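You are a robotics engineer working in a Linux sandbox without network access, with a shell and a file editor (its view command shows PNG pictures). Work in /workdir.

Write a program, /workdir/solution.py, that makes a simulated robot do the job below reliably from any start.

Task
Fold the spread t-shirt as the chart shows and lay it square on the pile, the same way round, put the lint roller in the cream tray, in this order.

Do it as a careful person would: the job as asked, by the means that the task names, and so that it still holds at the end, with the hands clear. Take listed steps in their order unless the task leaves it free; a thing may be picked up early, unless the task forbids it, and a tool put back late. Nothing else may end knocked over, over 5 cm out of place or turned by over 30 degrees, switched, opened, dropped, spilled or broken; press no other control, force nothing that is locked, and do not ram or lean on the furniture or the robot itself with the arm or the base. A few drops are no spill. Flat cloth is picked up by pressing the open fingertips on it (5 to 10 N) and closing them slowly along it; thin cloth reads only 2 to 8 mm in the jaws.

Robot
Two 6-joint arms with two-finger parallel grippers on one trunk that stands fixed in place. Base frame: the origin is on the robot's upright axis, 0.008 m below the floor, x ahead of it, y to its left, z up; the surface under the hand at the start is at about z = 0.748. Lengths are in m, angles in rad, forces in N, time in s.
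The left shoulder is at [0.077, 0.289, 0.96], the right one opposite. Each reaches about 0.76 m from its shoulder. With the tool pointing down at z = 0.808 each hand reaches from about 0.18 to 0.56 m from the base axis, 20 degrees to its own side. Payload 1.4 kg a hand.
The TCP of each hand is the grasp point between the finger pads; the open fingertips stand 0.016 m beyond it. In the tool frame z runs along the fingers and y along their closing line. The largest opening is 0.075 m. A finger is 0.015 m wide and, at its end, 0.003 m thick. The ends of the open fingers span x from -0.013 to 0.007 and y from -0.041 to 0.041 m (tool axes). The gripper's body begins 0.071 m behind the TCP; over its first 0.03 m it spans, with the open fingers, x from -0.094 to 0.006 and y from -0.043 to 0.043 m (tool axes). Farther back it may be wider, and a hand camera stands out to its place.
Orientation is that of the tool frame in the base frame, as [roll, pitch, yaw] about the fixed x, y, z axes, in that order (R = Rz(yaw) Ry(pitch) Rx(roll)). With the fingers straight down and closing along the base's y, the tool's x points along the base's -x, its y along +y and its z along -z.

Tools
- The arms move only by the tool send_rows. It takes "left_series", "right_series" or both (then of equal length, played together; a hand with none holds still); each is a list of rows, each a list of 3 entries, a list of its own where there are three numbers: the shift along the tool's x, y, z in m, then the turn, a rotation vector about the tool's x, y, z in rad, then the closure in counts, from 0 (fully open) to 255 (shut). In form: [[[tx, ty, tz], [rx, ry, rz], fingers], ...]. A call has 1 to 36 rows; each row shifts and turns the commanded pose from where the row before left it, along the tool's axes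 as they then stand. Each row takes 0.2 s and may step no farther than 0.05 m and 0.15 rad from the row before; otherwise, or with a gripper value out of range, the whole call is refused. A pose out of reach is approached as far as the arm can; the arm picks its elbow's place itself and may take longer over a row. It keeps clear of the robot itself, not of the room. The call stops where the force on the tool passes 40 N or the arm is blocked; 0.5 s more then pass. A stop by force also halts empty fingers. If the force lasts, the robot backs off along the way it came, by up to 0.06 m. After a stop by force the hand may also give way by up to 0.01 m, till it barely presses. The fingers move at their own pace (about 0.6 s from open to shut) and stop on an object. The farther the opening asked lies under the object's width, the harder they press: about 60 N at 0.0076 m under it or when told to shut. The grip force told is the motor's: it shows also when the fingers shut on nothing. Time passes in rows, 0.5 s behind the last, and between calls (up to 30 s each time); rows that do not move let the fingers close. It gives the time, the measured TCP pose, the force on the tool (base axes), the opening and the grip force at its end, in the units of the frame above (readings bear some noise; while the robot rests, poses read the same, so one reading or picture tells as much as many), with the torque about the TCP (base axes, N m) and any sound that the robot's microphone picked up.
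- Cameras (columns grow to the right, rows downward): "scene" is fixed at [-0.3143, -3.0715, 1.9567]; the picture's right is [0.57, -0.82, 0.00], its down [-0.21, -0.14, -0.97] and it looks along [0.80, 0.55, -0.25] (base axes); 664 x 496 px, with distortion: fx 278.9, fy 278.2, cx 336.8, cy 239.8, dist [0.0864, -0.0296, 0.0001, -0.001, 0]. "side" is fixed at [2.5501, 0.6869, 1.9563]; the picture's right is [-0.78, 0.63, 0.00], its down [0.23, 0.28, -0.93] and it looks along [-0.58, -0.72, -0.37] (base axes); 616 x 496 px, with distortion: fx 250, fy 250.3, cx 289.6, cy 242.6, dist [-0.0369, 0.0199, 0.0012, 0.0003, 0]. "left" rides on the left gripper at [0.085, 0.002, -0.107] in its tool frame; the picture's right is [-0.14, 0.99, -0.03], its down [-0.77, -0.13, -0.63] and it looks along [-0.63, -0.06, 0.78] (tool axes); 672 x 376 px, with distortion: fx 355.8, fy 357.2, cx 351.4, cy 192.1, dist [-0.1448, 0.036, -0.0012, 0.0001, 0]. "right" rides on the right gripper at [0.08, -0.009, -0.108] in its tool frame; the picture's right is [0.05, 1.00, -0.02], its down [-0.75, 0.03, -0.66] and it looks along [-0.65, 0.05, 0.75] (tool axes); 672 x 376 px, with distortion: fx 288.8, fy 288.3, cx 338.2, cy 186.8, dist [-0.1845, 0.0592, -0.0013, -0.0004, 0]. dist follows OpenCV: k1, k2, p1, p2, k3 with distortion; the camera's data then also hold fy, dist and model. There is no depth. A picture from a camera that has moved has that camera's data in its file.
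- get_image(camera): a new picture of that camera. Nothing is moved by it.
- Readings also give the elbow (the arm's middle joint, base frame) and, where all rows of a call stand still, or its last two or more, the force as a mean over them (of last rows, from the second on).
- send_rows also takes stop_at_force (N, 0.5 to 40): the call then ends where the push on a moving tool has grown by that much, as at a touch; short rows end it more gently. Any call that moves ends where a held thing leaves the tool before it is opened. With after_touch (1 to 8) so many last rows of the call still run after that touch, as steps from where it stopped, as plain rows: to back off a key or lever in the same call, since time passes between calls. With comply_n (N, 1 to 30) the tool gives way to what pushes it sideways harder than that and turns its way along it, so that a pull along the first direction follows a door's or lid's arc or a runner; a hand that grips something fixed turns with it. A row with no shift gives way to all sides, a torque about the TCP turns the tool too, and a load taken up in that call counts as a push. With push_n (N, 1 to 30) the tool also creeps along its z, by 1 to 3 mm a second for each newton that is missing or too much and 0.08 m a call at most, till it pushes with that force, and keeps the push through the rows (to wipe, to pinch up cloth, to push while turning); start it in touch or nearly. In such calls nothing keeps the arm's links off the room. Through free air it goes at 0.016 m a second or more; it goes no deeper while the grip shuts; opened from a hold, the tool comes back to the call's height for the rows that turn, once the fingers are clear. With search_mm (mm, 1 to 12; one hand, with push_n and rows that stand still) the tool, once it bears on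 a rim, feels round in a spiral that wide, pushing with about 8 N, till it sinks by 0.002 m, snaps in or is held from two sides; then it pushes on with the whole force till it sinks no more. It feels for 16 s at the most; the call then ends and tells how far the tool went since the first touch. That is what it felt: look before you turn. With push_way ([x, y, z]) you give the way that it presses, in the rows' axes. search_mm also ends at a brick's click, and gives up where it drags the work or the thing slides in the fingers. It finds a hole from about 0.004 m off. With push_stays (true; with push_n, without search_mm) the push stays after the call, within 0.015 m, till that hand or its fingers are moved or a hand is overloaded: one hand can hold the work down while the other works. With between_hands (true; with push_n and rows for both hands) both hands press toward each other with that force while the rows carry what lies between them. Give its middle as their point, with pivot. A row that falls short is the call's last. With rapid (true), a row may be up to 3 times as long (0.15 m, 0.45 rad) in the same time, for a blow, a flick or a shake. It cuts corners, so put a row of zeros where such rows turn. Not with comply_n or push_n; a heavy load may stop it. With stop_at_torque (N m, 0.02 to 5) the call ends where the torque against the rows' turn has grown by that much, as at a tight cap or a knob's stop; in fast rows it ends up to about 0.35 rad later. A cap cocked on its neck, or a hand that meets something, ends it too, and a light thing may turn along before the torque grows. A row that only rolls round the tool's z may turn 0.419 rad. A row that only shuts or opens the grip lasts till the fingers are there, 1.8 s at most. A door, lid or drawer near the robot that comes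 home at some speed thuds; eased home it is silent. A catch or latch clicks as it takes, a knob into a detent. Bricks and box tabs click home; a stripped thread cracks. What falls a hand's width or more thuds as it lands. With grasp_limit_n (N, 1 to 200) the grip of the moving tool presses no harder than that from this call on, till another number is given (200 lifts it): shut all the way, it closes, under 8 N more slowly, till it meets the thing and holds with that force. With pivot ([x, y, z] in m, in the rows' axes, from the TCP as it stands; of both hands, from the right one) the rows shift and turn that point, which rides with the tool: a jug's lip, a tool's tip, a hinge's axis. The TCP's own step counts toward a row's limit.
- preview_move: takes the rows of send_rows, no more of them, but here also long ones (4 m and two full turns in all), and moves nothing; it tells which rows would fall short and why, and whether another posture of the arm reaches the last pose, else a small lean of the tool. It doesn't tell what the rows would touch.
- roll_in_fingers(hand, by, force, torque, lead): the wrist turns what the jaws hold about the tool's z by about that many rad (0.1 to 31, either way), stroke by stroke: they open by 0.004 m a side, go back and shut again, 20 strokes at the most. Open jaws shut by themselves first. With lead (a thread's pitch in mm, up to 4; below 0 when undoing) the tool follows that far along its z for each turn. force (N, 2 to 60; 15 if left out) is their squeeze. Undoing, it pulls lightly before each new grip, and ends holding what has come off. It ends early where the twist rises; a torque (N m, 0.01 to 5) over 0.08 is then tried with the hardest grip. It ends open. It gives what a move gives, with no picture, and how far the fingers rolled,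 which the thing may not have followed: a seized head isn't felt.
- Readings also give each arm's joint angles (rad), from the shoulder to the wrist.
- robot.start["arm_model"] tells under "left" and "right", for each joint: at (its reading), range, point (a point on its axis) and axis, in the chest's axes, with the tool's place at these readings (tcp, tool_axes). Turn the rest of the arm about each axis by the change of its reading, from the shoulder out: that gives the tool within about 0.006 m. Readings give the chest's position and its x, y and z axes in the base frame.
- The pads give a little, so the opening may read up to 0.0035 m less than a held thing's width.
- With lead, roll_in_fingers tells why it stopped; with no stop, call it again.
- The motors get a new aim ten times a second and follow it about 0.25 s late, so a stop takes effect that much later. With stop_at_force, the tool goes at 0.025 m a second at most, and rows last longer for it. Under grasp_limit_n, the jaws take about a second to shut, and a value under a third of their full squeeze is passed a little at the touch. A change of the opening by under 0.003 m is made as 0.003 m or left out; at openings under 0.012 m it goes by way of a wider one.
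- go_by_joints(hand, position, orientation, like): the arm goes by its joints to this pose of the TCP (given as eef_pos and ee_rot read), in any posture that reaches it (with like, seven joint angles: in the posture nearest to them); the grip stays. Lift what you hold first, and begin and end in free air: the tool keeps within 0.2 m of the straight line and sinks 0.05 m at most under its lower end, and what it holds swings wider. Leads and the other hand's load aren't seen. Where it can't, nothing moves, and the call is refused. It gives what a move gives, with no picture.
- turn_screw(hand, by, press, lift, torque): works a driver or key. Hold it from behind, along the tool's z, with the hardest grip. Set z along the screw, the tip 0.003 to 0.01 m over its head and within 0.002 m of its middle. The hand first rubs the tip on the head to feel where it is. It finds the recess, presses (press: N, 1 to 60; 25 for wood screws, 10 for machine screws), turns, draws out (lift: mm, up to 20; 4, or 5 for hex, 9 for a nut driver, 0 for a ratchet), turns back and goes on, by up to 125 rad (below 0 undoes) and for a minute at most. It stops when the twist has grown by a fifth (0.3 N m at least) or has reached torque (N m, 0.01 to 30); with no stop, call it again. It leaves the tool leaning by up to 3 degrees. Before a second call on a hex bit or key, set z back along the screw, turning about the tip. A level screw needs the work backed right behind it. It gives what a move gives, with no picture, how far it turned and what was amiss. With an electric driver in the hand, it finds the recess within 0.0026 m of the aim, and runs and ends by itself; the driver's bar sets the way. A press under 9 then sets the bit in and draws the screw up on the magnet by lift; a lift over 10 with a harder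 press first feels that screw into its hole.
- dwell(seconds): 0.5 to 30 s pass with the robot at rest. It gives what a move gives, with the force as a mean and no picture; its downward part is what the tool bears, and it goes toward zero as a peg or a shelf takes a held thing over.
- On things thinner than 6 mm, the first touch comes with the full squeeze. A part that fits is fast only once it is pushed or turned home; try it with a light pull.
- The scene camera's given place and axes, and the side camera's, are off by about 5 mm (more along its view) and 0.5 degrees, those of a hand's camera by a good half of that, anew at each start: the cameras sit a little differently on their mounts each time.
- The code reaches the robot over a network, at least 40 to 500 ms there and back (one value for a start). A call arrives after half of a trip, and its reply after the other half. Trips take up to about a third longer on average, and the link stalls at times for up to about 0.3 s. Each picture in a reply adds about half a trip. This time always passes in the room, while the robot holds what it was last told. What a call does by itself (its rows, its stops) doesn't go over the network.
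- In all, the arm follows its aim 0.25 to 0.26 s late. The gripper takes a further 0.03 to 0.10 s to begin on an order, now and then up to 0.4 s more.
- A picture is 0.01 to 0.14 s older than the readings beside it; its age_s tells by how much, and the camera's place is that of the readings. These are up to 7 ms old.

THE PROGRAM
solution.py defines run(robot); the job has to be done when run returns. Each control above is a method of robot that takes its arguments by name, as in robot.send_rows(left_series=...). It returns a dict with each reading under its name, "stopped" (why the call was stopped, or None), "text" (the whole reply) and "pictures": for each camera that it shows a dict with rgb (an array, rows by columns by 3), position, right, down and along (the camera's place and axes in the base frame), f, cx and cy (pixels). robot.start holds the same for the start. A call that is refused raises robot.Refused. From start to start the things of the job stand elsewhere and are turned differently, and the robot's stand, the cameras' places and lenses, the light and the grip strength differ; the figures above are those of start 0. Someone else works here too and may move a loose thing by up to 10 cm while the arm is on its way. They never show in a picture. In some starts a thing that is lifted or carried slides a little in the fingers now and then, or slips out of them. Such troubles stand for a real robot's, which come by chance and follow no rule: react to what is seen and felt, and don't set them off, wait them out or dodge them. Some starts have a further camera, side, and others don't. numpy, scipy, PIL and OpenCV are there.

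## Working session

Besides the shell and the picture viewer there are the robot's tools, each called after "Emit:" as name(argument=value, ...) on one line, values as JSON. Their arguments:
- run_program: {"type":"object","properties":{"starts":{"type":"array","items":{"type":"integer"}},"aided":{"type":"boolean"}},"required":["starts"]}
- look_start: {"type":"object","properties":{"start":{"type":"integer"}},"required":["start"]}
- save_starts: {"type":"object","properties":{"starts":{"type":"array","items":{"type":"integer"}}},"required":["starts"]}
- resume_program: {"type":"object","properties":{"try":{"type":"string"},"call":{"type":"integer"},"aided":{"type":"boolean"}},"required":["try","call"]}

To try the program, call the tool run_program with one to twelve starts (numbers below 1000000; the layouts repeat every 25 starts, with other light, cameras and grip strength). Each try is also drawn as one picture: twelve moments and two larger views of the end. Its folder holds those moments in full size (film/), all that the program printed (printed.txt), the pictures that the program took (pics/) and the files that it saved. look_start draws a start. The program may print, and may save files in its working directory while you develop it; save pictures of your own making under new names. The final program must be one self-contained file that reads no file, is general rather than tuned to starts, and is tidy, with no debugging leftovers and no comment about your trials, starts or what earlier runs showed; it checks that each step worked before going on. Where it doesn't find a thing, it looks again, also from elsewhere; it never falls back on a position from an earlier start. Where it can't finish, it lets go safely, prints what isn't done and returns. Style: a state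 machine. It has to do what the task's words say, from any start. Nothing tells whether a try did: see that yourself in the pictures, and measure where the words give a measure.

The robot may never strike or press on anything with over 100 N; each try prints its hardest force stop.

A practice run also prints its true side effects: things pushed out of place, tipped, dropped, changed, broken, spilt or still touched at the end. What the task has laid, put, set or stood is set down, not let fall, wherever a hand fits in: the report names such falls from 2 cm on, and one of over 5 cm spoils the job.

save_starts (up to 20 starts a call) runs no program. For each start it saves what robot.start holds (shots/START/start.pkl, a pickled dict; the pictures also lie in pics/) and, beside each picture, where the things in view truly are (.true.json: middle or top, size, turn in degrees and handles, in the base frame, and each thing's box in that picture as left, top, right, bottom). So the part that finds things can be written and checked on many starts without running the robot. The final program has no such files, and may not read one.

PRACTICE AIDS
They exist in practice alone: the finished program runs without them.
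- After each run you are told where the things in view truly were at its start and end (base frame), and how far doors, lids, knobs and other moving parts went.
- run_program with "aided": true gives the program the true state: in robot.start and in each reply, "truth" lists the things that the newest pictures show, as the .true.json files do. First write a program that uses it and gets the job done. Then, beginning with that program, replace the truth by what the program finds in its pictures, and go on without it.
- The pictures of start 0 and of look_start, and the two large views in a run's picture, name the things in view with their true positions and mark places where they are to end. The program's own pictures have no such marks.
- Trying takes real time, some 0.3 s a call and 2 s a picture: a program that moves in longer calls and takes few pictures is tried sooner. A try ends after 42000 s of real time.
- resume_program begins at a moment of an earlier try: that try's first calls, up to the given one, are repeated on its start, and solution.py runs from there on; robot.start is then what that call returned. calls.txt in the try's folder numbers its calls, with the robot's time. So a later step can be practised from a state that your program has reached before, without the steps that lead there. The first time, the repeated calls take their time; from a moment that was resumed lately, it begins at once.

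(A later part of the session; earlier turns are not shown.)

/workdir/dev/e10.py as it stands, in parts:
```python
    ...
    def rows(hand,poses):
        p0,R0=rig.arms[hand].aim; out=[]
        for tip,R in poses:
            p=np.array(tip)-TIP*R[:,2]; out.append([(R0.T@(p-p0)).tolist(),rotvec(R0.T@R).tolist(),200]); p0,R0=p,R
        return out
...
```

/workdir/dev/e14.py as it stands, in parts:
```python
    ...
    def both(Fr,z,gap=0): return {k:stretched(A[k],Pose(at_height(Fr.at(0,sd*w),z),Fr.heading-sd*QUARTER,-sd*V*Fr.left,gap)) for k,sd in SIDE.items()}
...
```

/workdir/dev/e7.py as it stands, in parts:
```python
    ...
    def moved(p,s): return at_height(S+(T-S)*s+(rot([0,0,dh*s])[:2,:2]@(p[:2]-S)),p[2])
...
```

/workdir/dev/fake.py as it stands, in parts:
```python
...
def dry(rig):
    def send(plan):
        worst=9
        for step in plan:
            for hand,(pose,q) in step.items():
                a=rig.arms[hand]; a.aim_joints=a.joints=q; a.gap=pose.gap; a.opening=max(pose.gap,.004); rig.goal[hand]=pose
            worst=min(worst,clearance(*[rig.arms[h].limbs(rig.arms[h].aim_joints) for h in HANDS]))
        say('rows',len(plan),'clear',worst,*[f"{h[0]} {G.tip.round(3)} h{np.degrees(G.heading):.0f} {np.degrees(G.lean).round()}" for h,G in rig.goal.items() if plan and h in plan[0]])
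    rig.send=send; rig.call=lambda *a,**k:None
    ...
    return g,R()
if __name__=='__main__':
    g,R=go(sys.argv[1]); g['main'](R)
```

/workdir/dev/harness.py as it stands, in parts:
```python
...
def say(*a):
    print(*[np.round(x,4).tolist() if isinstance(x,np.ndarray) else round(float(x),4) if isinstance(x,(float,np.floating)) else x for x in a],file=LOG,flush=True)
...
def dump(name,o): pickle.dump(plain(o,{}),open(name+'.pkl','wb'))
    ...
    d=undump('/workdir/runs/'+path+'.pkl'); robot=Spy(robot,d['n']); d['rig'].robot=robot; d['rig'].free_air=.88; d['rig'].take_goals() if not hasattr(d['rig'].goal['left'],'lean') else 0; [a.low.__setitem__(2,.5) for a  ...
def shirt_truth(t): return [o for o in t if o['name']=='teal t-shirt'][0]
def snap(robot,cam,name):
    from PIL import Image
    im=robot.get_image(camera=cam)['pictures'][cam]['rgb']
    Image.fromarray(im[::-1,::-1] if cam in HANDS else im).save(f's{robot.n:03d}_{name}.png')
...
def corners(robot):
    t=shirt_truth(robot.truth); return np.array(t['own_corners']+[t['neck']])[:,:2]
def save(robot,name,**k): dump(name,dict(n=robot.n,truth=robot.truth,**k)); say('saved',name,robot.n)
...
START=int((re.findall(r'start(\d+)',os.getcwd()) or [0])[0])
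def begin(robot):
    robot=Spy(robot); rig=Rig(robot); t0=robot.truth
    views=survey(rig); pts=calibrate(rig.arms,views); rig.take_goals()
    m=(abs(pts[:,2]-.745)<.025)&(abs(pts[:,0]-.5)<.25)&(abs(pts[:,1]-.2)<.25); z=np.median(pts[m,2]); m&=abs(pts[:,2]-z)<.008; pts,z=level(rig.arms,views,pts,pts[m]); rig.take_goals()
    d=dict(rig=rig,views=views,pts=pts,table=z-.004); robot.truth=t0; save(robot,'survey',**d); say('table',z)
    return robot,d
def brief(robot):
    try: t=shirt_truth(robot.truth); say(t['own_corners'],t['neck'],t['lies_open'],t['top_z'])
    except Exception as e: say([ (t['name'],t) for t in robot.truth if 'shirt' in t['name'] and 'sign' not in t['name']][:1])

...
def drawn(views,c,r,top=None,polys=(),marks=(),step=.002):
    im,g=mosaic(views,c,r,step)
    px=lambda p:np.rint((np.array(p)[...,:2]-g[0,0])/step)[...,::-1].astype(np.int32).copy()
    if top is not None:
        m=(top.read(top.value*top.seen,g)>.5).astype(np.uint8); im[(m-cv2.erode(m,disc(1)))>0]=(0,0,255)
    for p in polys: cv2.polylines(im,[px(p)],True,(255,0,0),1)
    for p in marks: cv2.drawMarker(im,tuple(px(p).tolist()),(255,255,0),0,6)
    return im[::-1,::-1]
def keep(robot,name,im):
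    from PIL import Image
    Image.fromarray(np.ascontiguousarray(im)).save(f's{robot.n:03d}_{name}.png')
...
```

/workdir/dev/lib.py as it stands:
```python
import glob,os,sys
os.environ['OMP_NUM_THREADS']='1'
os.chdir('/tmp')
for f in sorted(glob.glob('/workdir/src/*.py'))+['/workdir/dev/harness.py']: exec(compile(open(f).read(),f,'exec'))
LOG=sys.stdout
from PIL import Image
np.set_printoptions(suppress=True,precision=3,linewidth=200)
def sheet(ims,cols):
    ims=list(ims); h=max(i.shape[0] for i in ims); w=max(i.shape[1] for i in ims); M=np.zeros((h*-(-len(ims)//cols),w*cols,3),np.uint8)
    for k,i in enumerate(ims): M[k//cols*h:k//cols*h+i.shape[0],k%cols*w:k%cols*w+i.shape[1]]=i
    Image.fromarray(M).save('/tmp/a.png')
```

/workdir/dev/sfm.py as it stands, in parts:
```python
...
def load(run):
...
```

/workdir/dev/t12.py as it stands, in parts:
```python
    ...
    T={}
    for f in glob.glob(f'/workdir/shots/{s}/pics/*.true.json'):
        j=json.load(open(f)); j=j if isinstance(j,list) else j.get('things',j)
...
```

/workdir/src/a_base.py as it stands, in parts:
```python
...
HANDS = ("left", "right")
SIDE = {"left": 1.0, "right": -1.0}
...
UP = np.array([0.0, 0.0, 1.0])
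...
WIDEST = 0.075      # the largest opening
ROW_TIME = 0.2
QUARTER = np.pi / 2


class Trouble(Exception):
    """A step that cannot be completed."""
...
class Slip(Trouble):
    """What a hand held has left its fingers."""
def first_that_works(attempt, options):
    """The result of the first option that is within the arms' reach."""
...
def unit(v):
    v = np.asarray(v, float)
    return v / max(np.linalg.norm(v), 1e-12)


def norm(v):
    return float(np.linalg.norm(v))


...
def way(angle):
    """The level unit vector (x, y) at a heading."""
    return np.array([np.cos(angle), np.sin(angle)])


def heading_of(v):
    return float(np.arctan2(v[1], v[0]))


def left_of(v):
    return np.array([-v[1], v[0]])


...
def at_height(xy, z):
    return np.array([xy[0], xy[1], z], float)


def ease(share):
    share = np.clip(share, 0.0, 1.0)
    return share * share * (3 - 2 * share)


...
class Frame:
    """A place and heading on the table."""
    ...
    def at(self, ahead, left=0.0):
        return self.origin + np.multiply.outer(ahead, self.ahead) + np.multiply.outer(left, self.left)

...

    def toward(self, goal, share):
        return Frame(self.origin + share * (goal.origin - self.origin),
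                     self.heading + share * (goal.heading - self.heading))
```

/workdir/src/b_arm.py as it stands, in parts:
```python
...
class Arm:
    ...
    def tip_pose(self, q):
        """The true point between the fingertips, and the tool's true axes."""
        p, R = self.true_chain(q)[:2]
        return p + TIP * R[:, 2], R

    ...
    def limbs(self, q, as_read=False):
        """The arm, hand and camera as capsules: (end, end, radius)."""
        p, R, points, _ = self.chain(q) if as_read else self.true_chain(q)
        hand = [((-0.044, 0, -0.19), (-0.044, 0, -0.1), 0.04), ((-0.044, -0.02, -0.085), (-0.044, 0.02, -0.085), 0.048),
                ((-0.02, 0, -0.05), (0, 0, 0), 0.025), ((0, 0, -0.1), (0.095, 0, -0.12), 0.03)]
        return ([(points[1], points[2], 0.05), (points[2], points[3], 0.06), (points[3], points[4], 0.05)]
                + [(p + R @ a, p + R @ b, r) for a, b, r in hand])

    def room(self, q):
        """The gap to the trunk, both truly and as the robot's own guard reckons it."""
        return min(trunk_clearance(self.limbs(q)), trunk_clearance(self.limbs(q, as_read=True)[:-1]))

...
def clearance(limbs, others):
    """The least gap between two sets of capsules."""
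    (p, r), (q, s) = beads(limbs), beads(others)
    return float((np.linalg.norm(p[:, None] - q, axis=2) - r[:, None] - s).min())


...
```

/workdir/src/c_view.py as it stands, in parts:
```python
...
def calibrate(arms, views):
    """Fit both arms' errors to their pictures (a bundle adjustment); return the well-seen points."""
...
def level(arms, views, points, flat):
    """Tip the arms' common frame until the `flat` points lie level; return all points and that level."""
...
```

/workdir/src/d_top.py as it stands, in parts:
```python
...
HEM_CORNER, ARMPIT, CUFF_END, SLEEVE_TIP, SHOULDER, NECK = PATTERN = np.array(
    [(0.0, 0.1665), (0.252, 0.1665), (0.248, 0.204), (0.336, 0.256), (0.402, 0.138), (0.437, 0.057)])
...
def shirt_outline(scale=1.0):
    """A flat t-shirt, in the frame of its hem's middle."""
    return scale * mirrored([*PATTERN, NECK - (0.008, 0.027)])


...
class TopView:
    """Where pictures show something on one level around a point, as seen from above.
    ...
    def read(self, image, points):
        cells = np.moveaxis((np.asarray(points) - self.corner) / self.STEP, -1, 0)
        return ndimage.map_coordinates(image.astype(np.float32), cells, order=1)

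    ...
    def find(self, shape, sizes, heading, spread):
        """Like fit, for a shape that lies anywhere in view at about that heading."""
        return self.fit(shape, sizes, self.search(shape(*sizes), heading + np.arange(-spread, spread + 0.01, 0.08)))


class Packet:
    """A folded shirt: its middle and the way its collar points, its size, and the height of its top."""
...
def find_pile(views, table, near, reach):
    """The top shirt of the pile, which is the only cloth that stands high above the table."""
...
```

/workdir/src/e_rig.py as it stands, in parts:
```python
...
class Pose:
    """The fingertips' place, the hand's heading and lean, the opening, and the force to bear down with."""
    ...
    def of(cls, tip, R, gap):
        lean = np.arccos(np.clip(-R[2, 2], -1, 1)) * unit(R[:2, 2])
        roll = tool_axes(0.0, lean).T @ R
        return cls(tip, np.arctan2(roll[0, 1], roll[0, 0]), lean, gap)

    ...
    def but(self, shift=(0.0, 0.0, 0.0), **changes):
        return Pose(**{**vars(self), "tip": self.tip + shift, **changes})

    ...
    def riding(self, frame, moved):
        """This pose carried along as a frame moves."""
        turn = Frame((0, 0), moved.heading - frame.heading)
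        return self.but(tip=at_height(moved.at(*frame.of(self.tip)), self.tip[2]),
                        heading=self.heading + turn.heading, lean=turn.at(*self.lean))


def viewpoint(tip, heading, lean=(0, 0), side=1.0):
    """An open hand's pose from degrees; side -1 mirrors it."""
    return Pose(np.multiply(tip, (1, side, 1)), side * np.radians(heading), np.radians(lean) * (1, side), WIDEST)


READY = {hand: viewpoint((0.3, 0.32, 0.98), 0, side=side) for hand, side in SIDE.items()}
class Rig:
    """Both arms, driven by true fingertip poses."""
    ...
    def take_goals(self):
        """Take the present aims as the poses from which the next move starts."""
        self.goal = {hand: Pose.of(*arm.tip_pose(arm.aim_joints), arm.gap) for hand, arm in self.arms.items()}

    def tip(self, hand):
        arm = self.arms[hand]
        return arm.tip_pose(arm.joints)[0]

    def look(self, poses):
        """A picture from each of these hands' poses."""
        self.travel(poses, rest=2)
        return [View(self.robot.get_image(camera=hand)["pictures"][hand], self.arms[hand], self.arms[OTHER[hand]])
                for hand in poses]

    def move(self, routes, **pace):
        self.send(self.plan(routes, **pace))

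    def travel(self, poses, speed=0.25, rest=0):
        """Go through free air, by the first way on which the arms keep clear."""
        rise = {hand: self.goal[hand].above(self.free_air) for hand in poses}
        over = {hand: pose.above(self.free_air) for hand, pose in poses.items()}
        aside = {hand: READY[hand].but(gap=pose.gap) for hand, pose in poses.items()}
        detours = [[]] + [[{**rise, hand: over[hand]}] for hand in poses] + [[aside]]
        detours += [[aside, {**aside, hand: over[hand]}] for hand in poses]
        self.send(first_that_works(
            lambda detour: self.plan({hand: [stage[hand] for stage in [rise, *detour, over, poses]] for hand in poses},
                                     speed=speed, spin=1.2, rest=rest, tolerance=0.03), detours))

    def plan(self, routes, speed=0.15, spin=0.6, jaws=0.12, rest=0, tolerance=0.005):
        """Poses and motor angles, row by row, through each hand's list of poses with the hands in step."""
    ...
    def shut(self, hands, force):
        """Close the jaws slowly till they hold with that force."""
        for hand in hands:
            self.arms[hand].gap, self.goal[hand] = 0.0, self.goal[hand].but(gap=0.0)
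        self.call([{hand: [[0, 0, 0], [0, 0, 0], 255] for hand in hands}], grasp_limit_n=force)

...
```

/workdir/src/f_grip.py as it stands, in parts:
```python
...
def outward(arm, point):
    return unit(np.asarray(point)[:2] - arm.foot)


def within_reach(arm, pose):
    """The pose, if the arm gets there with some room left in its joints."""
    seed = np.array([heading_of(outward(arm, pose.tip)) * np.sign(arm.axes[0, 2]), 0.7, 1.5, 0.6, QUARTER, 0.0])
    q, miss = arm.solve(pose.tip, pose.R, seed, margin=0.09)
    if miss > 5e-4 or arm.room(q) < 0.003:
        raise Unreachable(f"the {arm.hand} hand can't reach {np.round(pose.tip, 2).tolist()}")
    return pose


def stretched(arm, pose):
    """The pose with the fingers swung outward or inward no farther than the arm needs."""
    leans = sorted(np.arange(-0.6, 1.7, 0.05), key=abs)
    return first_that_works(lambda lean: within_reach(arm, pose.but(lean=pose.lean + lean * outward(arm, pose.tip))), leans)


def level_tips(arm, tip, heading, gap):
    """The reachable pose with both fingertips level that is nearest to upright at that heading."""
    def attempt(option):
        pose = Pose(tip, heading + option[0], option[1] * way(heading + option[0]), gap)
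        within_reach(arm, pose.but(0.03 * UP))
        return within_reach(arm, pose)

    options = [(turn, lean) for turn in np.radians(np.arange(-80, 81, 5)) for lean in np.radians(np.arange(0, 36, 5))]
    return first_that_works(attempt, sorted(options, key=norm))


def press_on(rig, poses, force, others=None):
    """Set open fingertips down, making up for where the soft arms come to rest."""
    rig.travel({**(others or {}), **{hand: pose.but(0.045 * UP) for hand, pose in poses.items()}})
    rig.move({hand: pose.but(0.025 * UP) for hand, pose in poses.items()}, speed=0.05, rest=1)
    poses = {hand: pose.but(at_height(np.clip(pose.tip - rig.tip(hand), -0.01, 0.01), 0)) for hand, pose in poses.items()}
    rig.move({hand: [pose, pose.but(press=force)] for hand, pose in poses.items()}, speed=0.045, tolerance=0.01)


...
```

View /tmp/a.png

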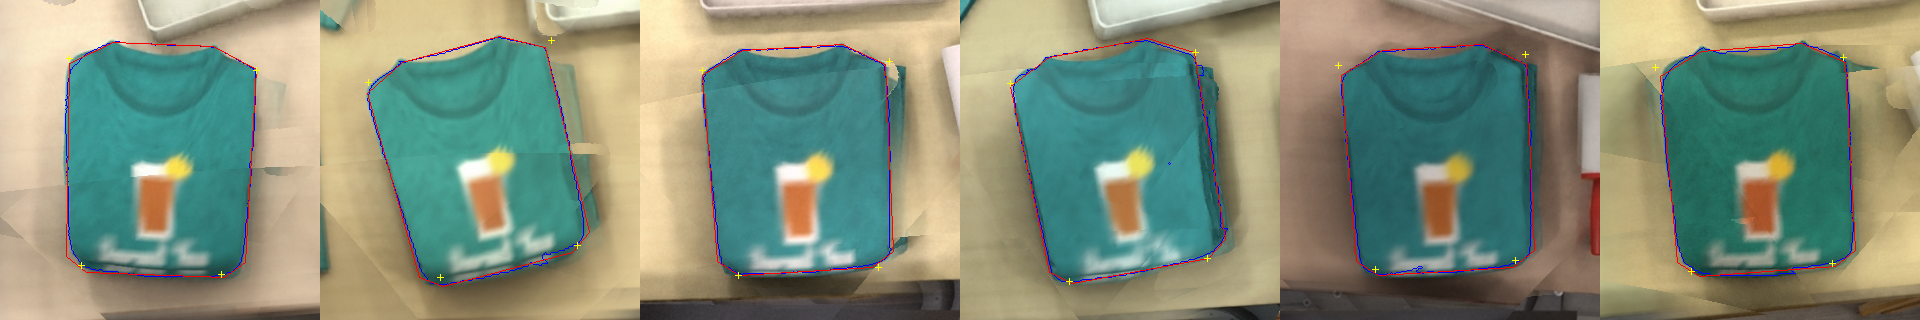

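```bash
cd /workdir && python3 - <<'E'
p='src/f_grip.py'; s=open(p).read()
s=s[:s.index('def press_on')]+'''def looking_at(arm, target, heading):
    """A pose from which the hand's camera sees a point from as steeply above as the arm allows."""
    def attempt(option):
        tilt, stretch, nearer = option
        pose = Pose(target, heading, (tilt - 0.2) * way(heading) + stretch * outward(arm, target), WIDEST)
        return within_reach(arm, pose.but(pose.R @ ((0.4 - nearer) * np.array([0.47, 0, -0.88]) + (-0.085, 0, 0.123))))

    options = itertools.product(np.arange(-0.2, 0.7, 0.1), np.arange(0.0, 0.5, 0.12), (0.0, 0.03, 0.06))
    return first_that_works(attempt, sorted(options, key=lambda option: norm(np.multiply(option, (1, 1.5, 4)))))


def set_down(rig, poses, others=None):
    """Bring open fingertips over their places; give the poses that make up for where the soft arms rest."""
    rig.travel({**(others or {}), **{hand: pose.but(0.04 * UP) for hand, pose in poses.items()}}, rest=1)
    return {hand: pose.but(at_height(np.clip(pose.tip - rig.tip(hand), -0.01, 0.01), 0)) for hand, pose in poses.items()}


def bear_down(rig, poses, force):
    rig.move({hand: [pose, pose.but(press=force)] for hand, pose in poses.items()}, speed=0.05, tolerance=0.01)


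def pinch(rig, poses, force=9.0):
    """Gather the cloth between the open fingertips."""
    bear_down(rig, poses, force)
    rig.shut(poses, CLOTH_GRIP)
    check_hold(rig, poses)


def take_edge(rig, poses, inward, others=None):
    """Scoop an edge up against the finger that stands on it at each pose's tip. Gives where it is held."""
    to_finger = {}
    for hand, pose in poses.items():
        closing = left_of(way(pose.heading))
        to_finger[hand] = at_height(closing * np.sign(closing @ inward[hand]), 0) * pose.gap / 2
    bear_down(rig, set_down(rig, {hand: pose.but(-to_finger[hand]) for hand, pose in poses.items()}, others), 9.0)
    rig.move({hand: rig.goal[hand].but(0.4 * to_finger[hand], gap=0.7 * pose.gap) for hand, pose in poses.items()},
             jaws=0.05, tolerance=0.01)
    rig.shut(poses, CLOTH_GRIP)
    check_hold(rig, poses)
    return {hand: pose.but(tip=at_height(rig.tip(hand), pose.tip[2]), gap=0.0) for hand, pose in poses.items()}


def check_hold(rig, hands):
    for hand in hands:
        if rig.arms[hand].opening < 0.001:
            raise Slip(f"the {hand} hand has no hold of the cloth")


def let_go(rig, hands, gap):
    """Open the jaws and draw the fingers back along themselves."""
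    opened = {hand: rig.goal[hand].but(gap=gap, press=0.0) for hand in hands}
    rig.move(opened, tolerance=0.03)
    back = {hand: pose.but(-0.035 * pose.R[:, 2]) for hand, pose in opened.items()}
    rig.move({hand: [pose, pose.but(0.03 * UP)] for hand, pose in back.items()}, speed=0.1, tolerance=0.03)


def turning_over(held, end, rise):
    """Poses that swing a held edge over to its end pose like a page."""
    return [held.toward(end, share).but(tip=held.toward(end, (1 - np.cos(np.pi * share)) / 2).tip
                                        + (rise * np.sin(np.pi * share) + 0.008 * (1 - share)) * UP)
            for share in np.linspace(0, 1, 11)]


def by_hand(stages):
    """Each hand's route from a list of poses for both."""
    return {hand: [stage[hand] for stage in stages] for hand in stages[0]}

'''
open(p,'w').write(s)
p='src/a_base.py'; s=open(p).read()
s="import itertools\n\n"+s.replace("ROW_TIME = 0.2\n","ROW_TIME = 0.2\nCLOTH_GRIP = 80.0\n").replace('''    def toward(self, goal, share):
        return Frame(''','''    def moved(self, ahead, left=0.0, turn=0.0):
        return Frame(self.at(ahead, left), self.heading + turn)

    def toward(self, goal, share):
        return Frame(''').replace('''def ease(''','''def reflected(point, a, b):
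    """A point's mirror image in the line through a and b."""
    normal = left_of(unit(b - a))
    return point[:2] - 2 * normal * (normal @ (point[:2] - a))


def ease(''')
open(p,'w').write(s)
E
cat > src/g_job.py <<'E'

# ---------------------------------------------------------------- the job

# Fingertip place, heading and lean (degrees) of the left hand; the right one mirrors them.
SURVEY = [((0.25, 0.22, 1.00), 0, (0, 0)), ((0.20, 0.20, 0.94), 20, (-15, 0)),
          ((0.30, 0.16, 0.94), 50, (10, -18)), ((0.42, 0.20, 0.97), 0, (2, 0)),
          ((0.46, 0.17, 0.89), -15, (25, -10)), ((0.44, 0.38, 0.92), -85, (15, 10)),
          ((0.30, 0.44, 0.98), -50, (0, 0)), ((0.24, 0.30, 0.98), -35, (15, 15))]

# The side folds' distance from the shirt's middle. It is less at the hem, so that the hem stays hidden.
AT_HEM, AT_COLLAR = 0.08, 0.096
BEND = 0.004        # the cloth that a side fold takes up
HEM_SHORT = 0.025   # how far short of the collar's tips the hem is laid
HEM_RISE = 0.11
BY_COLLAR = False


class Job:
    """The states of the job. Each does one step, checks it, and names the next state."""

    def __init__(self, robot):
        self.rig = Rig(robot)
        self.arms = self.rig.arms
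        self.views = []

    def on_table(self, xy, height=0.0):
        return at_height(xy, self.table + height)

    def look_at(self, *stages, height=0.0):
        """Pictures of places on the table; a stage gives a place and a heading for one hand or both."""
        return [view for stage in stages for view in self.rig.look(
            {hand: looking_at(self.arms[hand], self.on_table(xy, height), heading) for hand, (xy, heading) in stage.items()})]

    def see_flat(self, views, shape, sizes, frame, spread):
        top = TopView(views, self.on_table(frame.at(0.22), 0.003), 0.42)
        frame, sizes, share = top.find(shape, sizes, frame.heading, spread)
        if share < 0.6:
            raise Trouble("the shirt doesn't lie in the shape that it should")
        return top, frame, sizes

    def see_lengthwise(self, shape, sizes, headings):
        frame = self.shirt
        views = self.look_at(*[{"left": (frame.at(0.35, -0.04), heading), "right": (frame.at(0.04, -0.04), heading)}
                               for heading in headings])
        return self.see_flat(views, shape, sizes, frame, 0.24)

    def see_packet(self, stages):
        views = self.look_at(*stages)
        top = TopView(views, self.on_table(self.packet.frame.origin, 0.012), 0.2, folded, 0.8)
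        frame, sizes, share = top.find(packet_outline, (0.225, 0.185), self.packet.frame.heading, 0.4)
        if share < 0.6:
            raise Trouble("the folded shirt doesn't lie in the shape that it should")
        self.packet = Packet(frame, sizes, self.table + 0.025)
        return top

    def survey(self):
        """Look round with both hands, and learn from the pictures where the hands and the table truly are."""
        self.views = [view for pose in SURVEY
                      for view in self.rig.look({hand: viewpoint(*pose, side) for hand, side in SIDE.items()})]
        points = calibrate(self.arms, self.views)
        flat = points[(np.abs(points - (0.5, 0.2, 0.75)) < (0.25, 0.25, 0.1)).all(1)]
        flat = flat[np.abs(flat[:, 2] - np.median(flat[:, 2])) < 0.008]
        self.points, on_shirt = level(self.arms, self.views, points, flat)
        self.table = on_shirt - 0.004
        self.rig.free_air = self.table + 0.125
        self.rig.take_goals()
        self.pile = find_pile(self.views, self.table, (0.4, -0.3), 0.32)
        self.shirt = self.see_flat(self.views, shirt_outline, [1.0], Frame((0.3, 0.2), 0.1), 0.8)[1]
        nearest = min(self.shirt.at(*shirt_outline().T)[:, 0].min(), self.pile.frame.origin[0] - self.pile.length / 2)
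        self.near = max(0.265, nearest - 0.05)
        return "turn_face_down"

    def turn_face_down(self):
        """Lift the shirt along one side's fold line and lay it face down, that side and its sleeve folded in."""
        rig, left, right, shirt = self.rig, self.arms["left"], self.arms["right"], self.shirt
        at_hem, at_shoulder = np.array([0.018, -AT_HEM - BEND]), np.array([0.402, -AT_COLLAR - BEND])
        poses = set_down(rig, {"left": level_tips(left, self.on_table(shirt.at(0.25, 0.1)), shirt.heading, 0.05),
                               "right": level_tips(right, self.on_table(shirt.at(*at_hem)), shirt.heading, 0.038)})
        pinch(rig, {"right": poses["right"]})
        poses = {"left": poses["left"].but(press=4.0), "right": poses["right"].but(0.008 * UP, gap=0.0)}
        rig.move({"left": [poses["left"].but(press=0.0), poses["left"]], "right": poses["right"]}, speed=0.06)
        handy = Frame((self.near, 0.08), np.radians(30)).moved(*-at_hem)
        rig.move({hand: [pose.riding(shirt, shirt.toward(handy, share)) for share in np.linspace(0.2, 1, 5)]
                  for hand, pose in poses.items()}, speed=0.11, tolerance=0.01)
        let_go(rig, ["left"], 0.05)

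        views = self.look_at({"left": (handy.at(0.39, -0.05), handy.heading)})
        top = TopView(views, self.on_table(handy.at(0.3), 0.003), 0.32)
        self.shirt = shirt = top.fit(shirt_outline, [1.0], handy, lambda ahead, left: ahead > 0.24)[0]
        edge = top.edge_near(shirt.at(at_shoulder[0] + 0.017, at_shoulder[1]), shirt.ahead, 0.012)
        pinch(rig, set_down(rig, {"left": level_tips(left, self.on_table(edge - 0.017 * shirt.ahead), shirt.heading, 0.038)}))

        held = {hand: pose.but(0.01 * UP, press=0.0) for hand, pose in rig.goal.items()}
        span = rig.tip("left")[:2] - rig.tip("right")[:2]
        first, last = heading_of(span), QUARTER + heading_of(at_shoulder - at_hem)

        def line(corner, heading, as_taken=0.0):
            tips = {"right": corner, "left": corner + at_height(way(heading), 0) * norm(span)}
            return {hand: stretched(self.arms[hand], Pose(tips[hand], heading + as_taken * (held[hand].heading - first)))
                    for hand in HANDS}

        def out(distance, height):
            return self.on_table((min(self.near + distance, 0.59), 0.035), height)

        start, slant = held["right"].tip, 1.35
        stages = [held] + [line(start + (out(0.18, 0.375) - start) * (*[ease(1.3 * s - 0.3)] * 2, min(1, 1.4 * s)),
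                                first + (slant - first) * ease(1.15 * s - 0.1), 1 - s) for s in np.linspace(0.1, 1, 10)]
        rig.move(by_hand(stages + [line(out(distance, 0.375), slant) for distance in (0.25, 0.32)]), rest=1, tolerance=0.01)
        laying = [(0.3, 0.265), (0.19, 0.155), (0.09, 0.06), (0.05, 0.025), (0.01, 0.015)]
        rig.move(by_hand([line(out(*place), last) for place in laying]), speed=0.14, tolerance=0.01)
        check_hold(rig, HANDS)
        let_go(rig, HANDS, 0.04)
        self.shirt = Frame(out(0.0, 0.0), QUARTER).moved(-at_hem[0], -AT_HEM)
        return "fold_far_side"

    def fold_far_side(self):
        """Fold the other side and its sleeve in, by the hem's corner and the cuff."""
        rig = self.rig
        top, shirt, (at_hem, at_collar) = self.see_lengthwise(half_folded_outline, (AT_HEM, AT_COLLAR), (0.0, QUARTER))
        cuff = [shirt.at(*corner * (1, -1)) for corner in (SLEEVE_TIP, CUFF_END)]
        inward = {"left": left_of(unit(cuff[0] - cuff[1])), "right": shirt.left}
        hem = top.edge_near(shirt.at(0.0, 0.025 - HEM_CORNER[1]), -shirt.ahead)
        edges = {"left": cuff[0] + 0.03 * unit(cuff[1] - cuff[0]), "right": hem + 0.018 * shirt.ahead - 0.025 * shirt.left}
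        spots = {hand: top.edge_near(edges[hand], -inward[hand]) + 0.026 * inward[hand] for hand in HANDS}
        held = take_edge(rig, {hand: level_tips(self.arms[hand], self.on_table(spots[hand]),
                                                heading_of(-left_of(inward[hand])), 0.044) for hand in HANDS}, inward)
        crease = (shirt.at(0.0, (at_hem - 3 * AT_HEM) / 2 - BEND), shirt.at(NECK[0], (at_collar - 3 * AT_COLLAR) / 2 - BEND))
        ends = {hand: Pose(self.on_table(reflected(spots[hand], *crease), 0.022), QUARTER + turn, 0.85 * way(turn))
                for hand, turn in (("left", 0.15), ("right", 0.0))}
        rig.move({hand: turning_over(held[hand], ends[hand], 0.33 * norm(ends[hand].tip - held[hand].tip))
                  for hand in HANDS}, speed=0.12, rest=1, tolerance=0.01)
        check_hold(rig, HANDS)
        let_go(rig, HANDS, 0.025)
        self.shirt = shirt
        return "fold_hem"

    def fold_hem(self):
        """Bring the hem up to the collar."""
        rig = self.rig
        top, strip, (_, _, length) = self.see_lengthwise(strip_outline, (2 * AT_HEM, 2 * AT_COLLAR, NECK[0]), (QUARTER, 0.0))
        depth, heading = 0.028, strip.heading - QUARTER
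        spot = top.edge_near(strip.origin, -strip.ahead, 0.012) + depth * strip.ahead
        held = take_edge(rig, {"left": Pose(self.on_table(spot), heading, gap=0.046)}, {"left": strip.ahead},
                         {"right": READY["right"]})
        end = Pose(self.on_table(strip.at(length - HEM_SHORT - depth), 0.03), heading, -0.9 * strip.ahead)
        rig.move({"left": turning_over(held["left"], end, HEM_RISE)}, speed=0.13, rest=1)
        check_hold(rig, ["left"])
        let_go(rig, ["left"], 0.03)
        self.packet = Packet(strip.moved(length - 0.112), (0.225, 0.185), self.table + 0.025)
        return "swing_round"

    def swing_round(self):
        """Slide the packet round under the left hand till both hands can take it."""
        rig = self.rig
        self.see_packet([{"left": (self.packet.frame.origin, heading)} for heading in (QUARTER, 0.0, -QUARTER)])
        lying, handy = self.packet.frame, Frame((self.near + (0.18 if BY_COLLAR else 0.11), 0.11), np.radians(180))
        bear_down(rig, set_down(rig, {"left": Pose(self.on_table(lying.origin, 0.004), np.radians(-75), gap=0.07)}), 4.0)
        rig.move({"left": [rig.goal["left"].riding(lying, lying.toward(handy, share)) for share in np.linspace(0.1, 1, 10)]},
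                 speed=0.1, tolerance=0.01)
        let_go(rig, ["left"], 0.07)
        self.packet.frame = handy
        return "stack"

    def stack(self):
        """Lift the packet by one end, and lay it on the pile with its other face up."""
        rig, pile = self.rig, self.pile
        middle = self.packet.frame.origin
        top = self.see_packet([{"left": (middle + (dx, 0), heading)} for dx, heading in ((0.04, 1.2), (-0.02, -0.2), (0.04, -QUARTER))])
        packet = self.packet
        facing = packet.frame.moved(0.0, turn=-np.pi)
        end, depth, half = (-1, 0.04, 0.06) if BY_COLLAR else (1, 0.027, packet.width / 2 - 0.028)

        def pair(frame, z, gap=0.0):
            return {hand: stretched(self.arms[hand], Pose(at_height(frame.at(0.0, side * half), z),
                                                          frame.heading - side * QUARTER, -side * 0.43 * frame.left, gap))
                    for hand, side in SIDE.items()}

        grip = facing.moved(end * (packet.length / 2 - depth))
        take_edge(rig, pair(grip, self.table + 0.001, depth + 0.026), dict.fromkeys(HANDS, -end * facing.ahead))
        lifting = [(0.0, 0.02), (0.015, 0.09), (0.06, 0.17), (0.08, 0.28)]
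        stages = [pair(grip.moved(-end * back), self.table + height) for back, height in lifting]
        laying = [(0.125, 0.235), (0.125, 0.19), (0.08, 0.14), (0.0, 0.08), (-0.05, 0.04), (depth - 0.02 - packet.length / 2, 0.02)]
        stages += [pair(grip.moved(-end * 0.08).toward(pile.frame.moved(end * 0.125), share), pile.top + 0.235) for share in (0.33, 0.67)]
        stages += [pair(pile.frame.moved(end * ahead), pile.top + height) for ahead, height in laying]
        rig.move(by_hand(stages[:7]), speed=0.13, tolerance=0.01)
        self.peek("hang")
        rig.move(by_hand(stages[7:]), speed=0.1, tolerance=0.01)
        check_hold(rig, HANDS)
        let_go(rig, HANDS, 0.06)
        return None

E
python3 - <<'E'
p='/workdir/dev/harness.py'; s=open(p).read()
a=s.index('def begin('); b=s.index('def brief(')
s=s[:a]+s[b:]
s+='''
def wrap_after(owner,name,after):
    get=(lambda:owner[name]) if isinstance(owner,dict) else (lambda:getattr(owner,name)); f=get()
    def g(*a,**k):
        r=f(*a,**k); after(r,*a,**k); return r
    owner.__setitem__(name,g) if isinstance(owner,dict) else setattr(owner,name,g)
STATE=['']
def instrument(robot):
    def init(r,self,views,centre,reach,*a,**k): self._dev=(views,centre,reach)
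    wrap_after(TopView,'__init__',init)
    def fit(r,self,shape,*a,**k):
        F,s,q=r; say(' fit',shape.__name__[:6],F.origin.round(3),round(np.degrees(F.heading),1),s.round(3),round(q,2)); V,c,reach=self._dev
        P=F.at(*shape(*s).T); m=(P.min(0)+P.max(0))/2; rr=np.ptp(P,axis=0).max()/2+.035
        keep(robot,STATE[0]+'-'+shape.__name__[:4],drawn(V,at_height(m,c[2]),rr,None,[P],step=rr/170))
    wrap_after(TopView,'fit',fit)
    wrap_after(Rig,'shut',lambda r,self,hands,f:say(' shut',[(h[0],round(1e3*self.arms[h].opening,1),np.round(1e3*(self.tip(h)-self.goal[h].tip)).astype(int).tolist()) for h in hands]))
    wrap_after(Job,'look_at',lambda r,self,*a,**k:dump(f'v{robot.n:03d}_{STATE[0]}',dict(views=r,table=self.table,truth=robot.truth)))
    Job.peek=lambda self,name:(snap(robot,'scene',name),brief(robot))
def drive(robot,job,state,until=None):
    while state and state!=until:
        STATE[0]=state; say(state,robot.n); state=getattr(job,state)()
        if STATE[0]=='survey': dump('survey',dict(views=job.views,table=job.table,pts=job.points,truth=robot.start.get('truth'),truth2=robot.truth)); job.views=[]
        if state: dump('at_'+state,dict(n=robot.n,job=job,rig=job.rig,truth=robot.truth))
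'''
open(p,'w').write(s)
E
cat > dev/sim.py <<'E'
"""Offline kinematic dry run of the job on the 25 layouts, with perception replaced by expectation."""
from lib import *
import json,lib
from multiprocessing import Pool
def layout(s):
    T={}
    for f in glob.glob(f'/workdir/shots/{s}/pics/*.true.json'):
        j=json.load(open(f)); j=j if isinstance(j,list) else j.get('things',j)
        for t in j:
            if t['name'] not in T or t.get('top_z',0)>T[t['name']].get('top_z',0): T[t['name']]=t
    return T
HEAD=json.load(open('/workdir/dev/heads.json')) if os.path.exists('/workdir/dev/heads.json') else {}
class Top:
    def __init__(s,*a,**k): pass
    def edge_near(s,p,*a): return p
    def fit(s,shape,sizes,frame,*a): return frame,np.array(sizes),1
def one(s,verbose=False):
    T=layout(s); log=[]
    class R: start=pickle.load(open(f'/workdir/shots/{s}/start.pkl','rb'))
    job=Job(R); rig=job.rig; rows=[0]; worst=[9]
    def send(plan):
        rows[0]+=len(plan)+4
        for step in plan:
            for hand,(pose,q) in step.items():
                a=rig.arms[hand]; a.aim_joints=a.joints=q; a.gap=pose.gap; a.opening=max(pose.gap,.004); rig.goal[hand]=pose
        if verbose: print('  rows',len(plan),*[f"{h[0]} {G.tip.round(3)} h{np.degrees(G.heading):.0f} {np.degrees(G.lean).round()}" for h,G in rig.goal.items() if plan and h in plan[0]])
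    rig.send=send; rig.call=lambda *a,**k:None; rig.look=lambda poses,*a,**k:(rig.travel({**(a[0] if a else {}),**poses},rest=2),[])[1]
    lib.TopView=Top; job.peek=lambda n:None
    job.see_flat=lambda v,shape,sizes,frame,spread:(Top(),frame,np.array(sizes)); job.see_packet=lambda st:(job.look_at(*st),Top())[1]
    t=T['teal t-shirt']; C=np.array(t['own_corners']+[t['neck']]); job.table=C[0,2]-.002; C=C[:,:2]; job.shirt=Frame(C[:2].mean(0),heading_of(C[4]-C[:2].mean(0))); rig.free_air=job.table+.125
    t=T['folded teal t-shirt']; C=np.array(t['corners'])[:,:2]; E=np.roll(C,-1,0)-C; k=np.linalg.norm(E,axis=1).argmin()
    job.pile=Packet(Frame(t['centre'],HEAD.get(str(s),heading_of(C.mean(0)-C[k]-E[k]/2))),(.226,.186),job.table+.05)
    job.near=max(.265,min(job.shirt.at(*shirt_outline().T)[:,0].min(),job.pile.frame.origin[0]-.113)-.05)
    if 'patch' in globals(): patch(job,T)
    state='survey'; t0=time.process_time()
    try:
        for pose in SURVEY: rig.look({hand: viewpoint(*pose, side) for hand, side in SIDE.items()})
        state='turn_face_down'
        while state:
            if verbose: print(state)
            state=getattr(job,state)()
        res='ok'
    except Trouble as e:
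        import traceback; res=f"{state} {[f.lineno for f in traceback.extract_tb(e.__traceback__) if 'job' in f.filename]} {e}"
    return f'{s} near {job.near:.3f} pile {job.pile.frame.origin.round(2)} {np.degrees(job.pile.frame.heading):.0f} t {rows[0]*.2:.0f} cpu {time.process_time()-t0:.0f} {res}'
if __name__=='__main__':
    for a in sys.argv[1:]:
        if '=' in a: exec(a,vars(lib))
    if sys.argv[1:] and sys.argv[1].isdigit(): print(one(int(sys.argv[1]),True))
    else:
        for r in Pool(4).map(one,range(25)): print(r)
E
cd dev; nproc; time python3 sim.py
```

```text
2
0 near 0.265 pile [ 0.39 -0.24] -27 t 23 cpu 0 turn_face_down [83] the arms would come too near to each other or to the trunk
1 near 0.272 pile [ 0.46 -0.23] -6 t 66 cpu 3 fold_far_side [130] the arms would come too near to each other or to the trunk
2 near 0.265 pile [ 0.41 -0.23] 6 t 23 cpu 0 turn_face_down [83] the arms would come too near to each other or to the trunk
3 near 0.265 pile [ 0.4  -0.24] 3 t 24 cpu 0 turn_face_down [83] the arms would come too near to each other or to the trunk
4 near 0.265 pile [ 0.38 -0.23] -3 t 24 cpu 0 turn_face_down [83] the arms would come too near to each other or to the trunk
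5 near 0.265 pile [ 0.36 -0.24] 10 t 23 cpu 0 turn_face_down [83] the arms would come too near to each other or to the trunk
6 near 0.265 pile [ 0.36 -0.25] 20 t 23 cpu 0 turn_face_down [83] the arms would come too near to each other or to the trunk
7 near 0.265 pile [ 0.32 -0.3 ] 4 t 23 cpu 0 turn_face_down [83] the arms would come too near to each other or to the trunk
8 near 0.265 pile [ 0.34 -0.31] -1 t 23 cpu 0 turn_face_down [83] the arms would come too near to each other or to the trunk
9 near 0.265 pile [ 0.34 -0.16] 3 t 23 cpu 0 turn_face_down [83] the arms would come too near to each other or to the trunk
10 near 0.265 pile [ 0.39 -0.17] -3 t 23 cpu 0 turn_face_down [83] the arms would come too near to each other or to the trunk
11 near 0.265 pile [ 0.45 -0.21] -8 t 23 cpu 0 turn_face_down [83] the arms would come too near to each other or to the trunk
12 near 0.265 pile [ 0.41 -0.21] 14 t 23 cpu 0 turn_face_down [83] the arms would come too near to each other or to the trunk
13 near 0.265 pile [ 0.33 -0.19] 0 t 55 cpu 3 fold_far_side [125] the left hand can't reach [0.58, 0.33, 0.87]
14 near 0.265 pile [ 0.33 -0.34] -10 t 23 cpu 0 turn_face_down [83] the arms would come too near to each other or to the trunk
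15 near 0.265 pile [ 0.31 -0.24] 3 t 56 cpu 3 fold_far_side [125] the left hand can't reach [0.58, 0.33, 0.87]
16 near 0.267 pile [ 0.44 -0.2 ] 12 t 23 cpu 0 turn_face_down [83] the arms would come too near to each other or to the trunk
17 near 0.265 pile [ 0.44 -0.18] 3 t 23 cpu 0 turn_face_down [83] the arms would come too near to each other or to the trunk
18 near 0.265 pile [ 0.45 -0.15] 7 t 24 cpu 0 turn_face_down [83] the arms would come too near to each other or to the trunk
19 near 0.265 pile [ 0.4  -0.22] 1 t 23 cpu 0 turn_face_down [83] the arms would come too near to each other or to the trunk
20 near 0.265 pile [ 0.4  -0.18] 68 t 23 cpu 0 turn_face_down [83] the arms would come too near to each other or to the trunk
21 near 0.265 pile [ 0.43 -0.16] 4 t 23 cpu 0 turn_face_down [83] the arms would come too near to each other or to the trunk
22 near 0.265 pile [ 0.4 -0.2] 11 t 23 cpu 0 turn_face_down [83] the arms would come too near to each other or to the trunk
23 near 0.265 pile [ 0.32 -0.23] -10 t 23 cpu 0 turn_face_down [83] the arms would come too near to each other or to the trunk
24 near 0.265 pile [ 0.37 -0.25] 11 t 65 cpu 3 fold_far_side [130] the arms would come too near to each other or to the trunk
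real	0m10.410s
user	0m18.240s
sys	0m0.074s
```

```bash
cd /workdir/dev && python3 - <<'E'
s=open('sim.py').read()
s=s.replace("    rig.send=send;","""    last={}; sp=rig.spare
    def spare(j):
        v=sp(j); last.update(j); return v
    rig.spare=spare
    def why():
        a,b=[rig.arms[h].limbs(last[h]) for h in HANDS]; M=np.array([[clearance([x],[y]) for y in b] for x in a]); P=[Pose.of(*rig.arms[h].tip_pose(last[h]),0) for h in HANDS]
        return f"clear {M.min():.3f} {[int(v) for v in np.unravel_index(M.argmin(),M.shape)]} room {[round(rig.arms[h].room(last[h]),3) for h in HANDS]} "+' | '.join(f"{G.tip.round(2)} h{np.degrees(G.heading):.0f} {np.degrees(G.lean).round()}" for G in P)
    rig.send=send;""").replace("""{e}\"""","""{why() if 'near' in str(e) else e}\"""").replace("Pool(4)","Pool(2)")
s=s.replace("for r in Pool(2).map(one,range(25)): print(r)","R=Pool(2).map(one,range(25)); bad=[r for r in R if not r.endswith('ok')]; print(len(bad),'bad',*[r for r in R if r.endswith('ok')][:1],*bad[:6],sep='\\n')")
open('sim.py','w').write(s)
E
python3 sim.py
```

```text
25
bad
0 near 0.265 pile [ 0.39 -0.24] -27 t 23 cpu 0 turn_face_down [83] clear 0.118 [6, 4] room [0.101, -0.0] [0.41 0.36 0.75] h26 [18.  9.] | [0.28 0.09 0.76] h41 [19. 16.]
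1 near 0.272 pile [ 0.46 -0.23] -6 t 66 cpu 3 fold_far_side [130] clear 0.060 [6, 2] room [-0.001, 0.038] [0.33 0.35 0.78] h96 [44.  6.] | [0.38 0.04 0.77] h90 [46.  1.]
2 near 0.265 pile [ 0.41 -0.23] 6 t 23 cpu 0 turn_face_down [83] clear 0.111 [6, 4] room [0.136, -0.002] [0.45 0.35 0.74] h21 [19.  7.] | [0.3  0.1  0.75] h31 [17. 10.]
3 near 0.265 pile [ 0.4  -0.24] 3 t 24 cpu 0 turn_face_down [83] clear 0.110 [6, 4] room [0.137, -0.002] [0.45 0.35 0.74] h21 [19.  7.] | [0.3  0.09 0.74] h21 [19.  7.]
4 near 0.265 pile [ 0.38 -0.23] -3 t 24 cpu 0 turn_face_down [83] clear 0.096 [6, 2] room [0.176, -0.0] [0.49 0.28 0.74] h6 [-0.  0.] | [0.28 0.07 0.74] h6 [0. 0.]
5 near 0.265 pile [ 0.36 -0.24] 10 t 23 cpu 0 turn_face_down [83] clear 0.119 [6, 2] room [0.176, -0.001] [0.49 0.27 0.75] h5 [-0.  0.] | [0.27 0.06 0.75] h-25 [0. 0.]
```

```bash
cd /workdir && python3 - <<'E'
def sub(p,*pairs):
    s=open(p).read()
    for a,b in zip(pairs[::2],pairs[1::2]):
        assert a in s,a
        s=s.replace(a,b)
    open(p,'w').write(s)
open('dev/ed.py','w').write('''def sub(p,*pairs):
    s=open(p).read()
    for a,b in zip(pairs[::2],pairs[1::2]):
        assert a in s,a
        s=s.replace(a,b)
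    open(p,'w').write(s)
def between(p,a,b,new):
    s=open(p).read(); i=s.index(a); j=s.index(b,i) if b else len(s); open(p,'w').write(s[:i]+new+s[j:])
''')
sub('src/e_rig.py','rest=rest, tolerance=0.03','rest=rest, tolerance=0.06','''    def look(self''','''    def lag(self, hand):
        """How far the fingertips rest short of their aim, on the level."""
        arm = self.arms[hand]
        return at_height(np.clip(arm.tip_pose(arm.aim_joints)[0] - self.tip(hand), -0.01, 0.01), 0.0)

    def look(self''')
sub('src/f_grip.py','pose.but(at_height(np.clip(pose.tip - rig.tip(hand), -0.01, 0.01), 0))','pose.but(rig.lag(hand))','np.arange(0, 36, 5)','np.arange(-25, 36, 5)')
sub('src/g_job.py','''        handy = Frame((self.near, 0.08), np.radians(30)).moved(*-at_hem)
        rig.move({hand: [pose.riding(shirt, shirt.toward(handy, share)) for share in np.linspace(0.2, 1, 5)]
                  for hand, pose in poses.items()}, speed=0.11, tolerance=0.01)
''','''        handy = Frame((self.near + 0.01, 0.08), np.radians(30)).moved(*-at_hem)
        frames = [shirt.toward(handy, share) for share in np.linspace(0.2, 1, 5)]
        rig.move({"left": [poses["left"].riding(shirt, frame) for frame in frames],
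                  "right": [stretched(right, poses["right"].but(lean=(0, 0)).riding(shirt, frame)) for frame in frames]},
                 speed=0.11, tolerance=0.01)
''','''        ends = {hand: Pose(self.on_table(reflected(spots[hand], *crease), 0.022), QUARTER + turn, 0.85 * way(turn))
                for hand, turn in (("left", 0.15), ("right", 0.0))}''','''        ends = {hand: stretched(self.arms[hand], Pose(self.on_table(reflected(spots[hand], *crease), 0.02),
                                                      QUARTER + turn, 0.7 * way(turn)))
                for hand, turn in (("left", 0.2), ("right", 0.0))}''')
E
cd dev; python3 sim.py
```

```text
10
bad
0 near 0.265 pile [ 0.39 -0.24] -27 t 140 cpu 5 ok
5 near 0.265 pile [ 0.36 -0.24] 10 t 124 cpu 4 stack [187, 177] the right hand can't reach [0.26, -0.33, 0.82]
6 near 0.265 pile [ 0.36 -0.25] 20 t 123 cpu 4 stack [187, 177] the right hand can't reach [0.34, -0.33, 0.84]
7 near 0.265 pile [ 0.32 -0.3 ] 4 t 125 cpu 4 stack [187, 177] the right hand can't reach [0.27, -0.36, 0.84]
8 near 0.265 pile [ 0.34 -0.31] -1 t 124 cpu 4 stack [187, 177] the right hand can't reach [0.23, -0.38, 0.81]
13 near 0.265 pile [ 0.33 -0.19] 0 t 23 cpu 1 turn_face_down [84] clear 0.137 [6, 4] room [0.157, -0.007] [0.44 0.36 0.75] h15 [-0. -0.] | [0.26 0.12 0.76] h-0 [-7. 10.]
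14 near 0.265 pile [ 0.33 -0.34] -10 t 124 cpu 5 stack [187, 177] the right hand can't reach [0.21, -0.38, 0.82]
```

```bash
cd /workdir && python3 - <<'E'
import sys; sys.path.insert(0,'dev')
from ed import *
sub('src/g_job.py','frame.heading - side * QUARTER, -side * 0.43 * frame.left','frame.heading - (1 if SAME else side) * QUARTER, -side * VEE[hand] * frame.left','BY_COLLAR = False','BY_COLLAR = False\nSAME = True\nVEE = {"left": 0.43, "right": 0.43}\nFACING = 15','np.radians(180))','np.radians(180 + FACING))',
'for share in np.linspace(0.2, 1, 5)]','for share in np.linspace(0.125, 1, 8)]')
sub('src/f_grip.py','arm.room(q) < 0.003','arm.room(q) < 0.005')
E
cd dev; python3 sim.py; python3 sim.py BY_COLLAR=True;  python3 sim.py BY_COLLAR=True SAME=False FACING=0
```

```text
6
bad
0 near 0.265 pile [ 0.39 -0.24] -27 t 141 cpu 5 ok
7 near 0.265 pile [ 0.32 -0.3 ] 4 t 125 cpu 4 stack [190, 180] the left hand can't reach [0.21, -0.24, 0.82]
13 near 0.265 pile [ 0.33 -0.19] 0 t 23 cpu 1 turn_face_down [87] clear 0.138 [6, 4] room [0.158, -0.008] [0.44 0.36 0.75] h14 [-0. -0.] | [0.26 0.12 0.76] h-1 [-6. 11.]
15 near 0.265 pile [ 0.31 -0.24] 3 t 23 cpu 0 turn_face_down [87] clear 0.093 [1, 1] room [0.176, -0.004] [0.49 0.31 0.74] h2 [-0.  0.] | [0.26 0.12 0.75] h7 [-6.  4.]
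20 near 0.265 pile [ 0.4  -0.18] 68 t 124 cpu 4 stack [191] clear 0.015 [4, 6] room [0.166, 0.172] [0.37 0.03 1.03] h-39 [ 19. -16.] | [ 0.47 -0.05  1.03] h-39 [ 5. 31.]
23 near 0.265 pile [ 0.32 -0.23] -10 t 23 cpu 0 turn_face_down [87] clear 0.118 [1, 2] room [0.177, -0.005] [0.51 0.33 0.74] h2 [-0. -0.] | [0.28 0.14 0.75] h-3 [ 2. 11.]
24 near 0.265 pile [ 0.37 -0.25] 11 t 24 cpu 0 turn_face_down [87] clear 0.111 [6, 2] room [0.176, -0.006] [0.48 0.28 0.73] h5 [-0.  0.] | [0.26 0.07 0.74] h5 [-6.  7.]
13
bad
1 near 0.272 pile [ 0.46 -0.23] -6 t 139 cpu 4 ok
0 near 0.265 pile [ 0.39 -0.24] -27 t 125 cpu 4 stack [189, 180] the right hand can't reach [0.32, -0.15, 1.03]
6 near 0.265 pile [ 0.36 -0.25] 20 t 123 cpu 4 stack [191] clear 0.019 [4, 6] room [0.109, 0.157] [ 0.26 -0.17  1.03] h-71 [ 10. -30.] | [ 0.3  -0.28  1.03] h-71 [11. 22.]
7 near 0.265 pile [ 0.32 -0.3 ] 4 t 125 cpu 4 stack [190, 180] the right hand can't reach [0.19, -0.36, 1.03]
8 near 0.265 pile [ 0.34 -0.31] -1 t 123 cpu 4 stack [191] clear 0.020 [4, 6] room [0.087, 0.108] [ 0.23 -0.23  1.03] h-90 [  4. -39.] | [ 0.23 -0.35  1.03] h-90 [30. 12.]
9 near 0.265 pile [ 0.34 -0.16] 3 t 123 cpu 4 stack [190, 180] the right hand can't reach [0.21, -0.23, 1.03]
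12 near 0.265 pile [ 0.41 -0.21] 14 t 132 cpu 4 stack [193] clear 0.019 [2, 6] room [0.133, 0.165] [ 0.32 -0.17  0.93] h-76 [  6. -24.] | [ 0.35 -0.28  0.93] h-76 [-6. 24.]
10
bad
0 near 0.265 pile [ 0.39 -0.24] -27 t 140 cpu 5 ok
5 near 0.265 pile [ 0.36 -0.24] 10 t 124 cpu 4 stack [190, 180] the right hand can't reach [0.24, -0.33, 1.03]
6 near 0.265 pile [ 0.36 -0.25] 20 t 123 cpu 4 stack [190, 180] the right hand can't reach [0.27, -0.35, 1.03]
7 near 0.265 pile [ 0.32 -0.3 ] 4 t 125 cpu 4 stack [190, 180] the right hand can't reach [0.19, -0.36, 0.99]
8 near 0.265 pile [ 0.34 -0.31] -1 t 124 cpu 4 stack [190, 180] the right hand can't reach [0.21, -0.37, 1.03]
13 near 0.265 pile [ 0.33 -0.19] 0 t 23 cpu 1 turn_face_down [87] clear 0.138 [6, 4] room [0.158, -0.008] [0.44 0.36 0.75] h14 [-0. -0.] | [0.26 0.12 0.76] h-1 [-6. 11.]
14 near 0.265 pile [ 0.33 -0.34] -10 t 125 cpu 4 stack [190, 180] the right hand can't reach [0.19, -0.37, 0.99]
```

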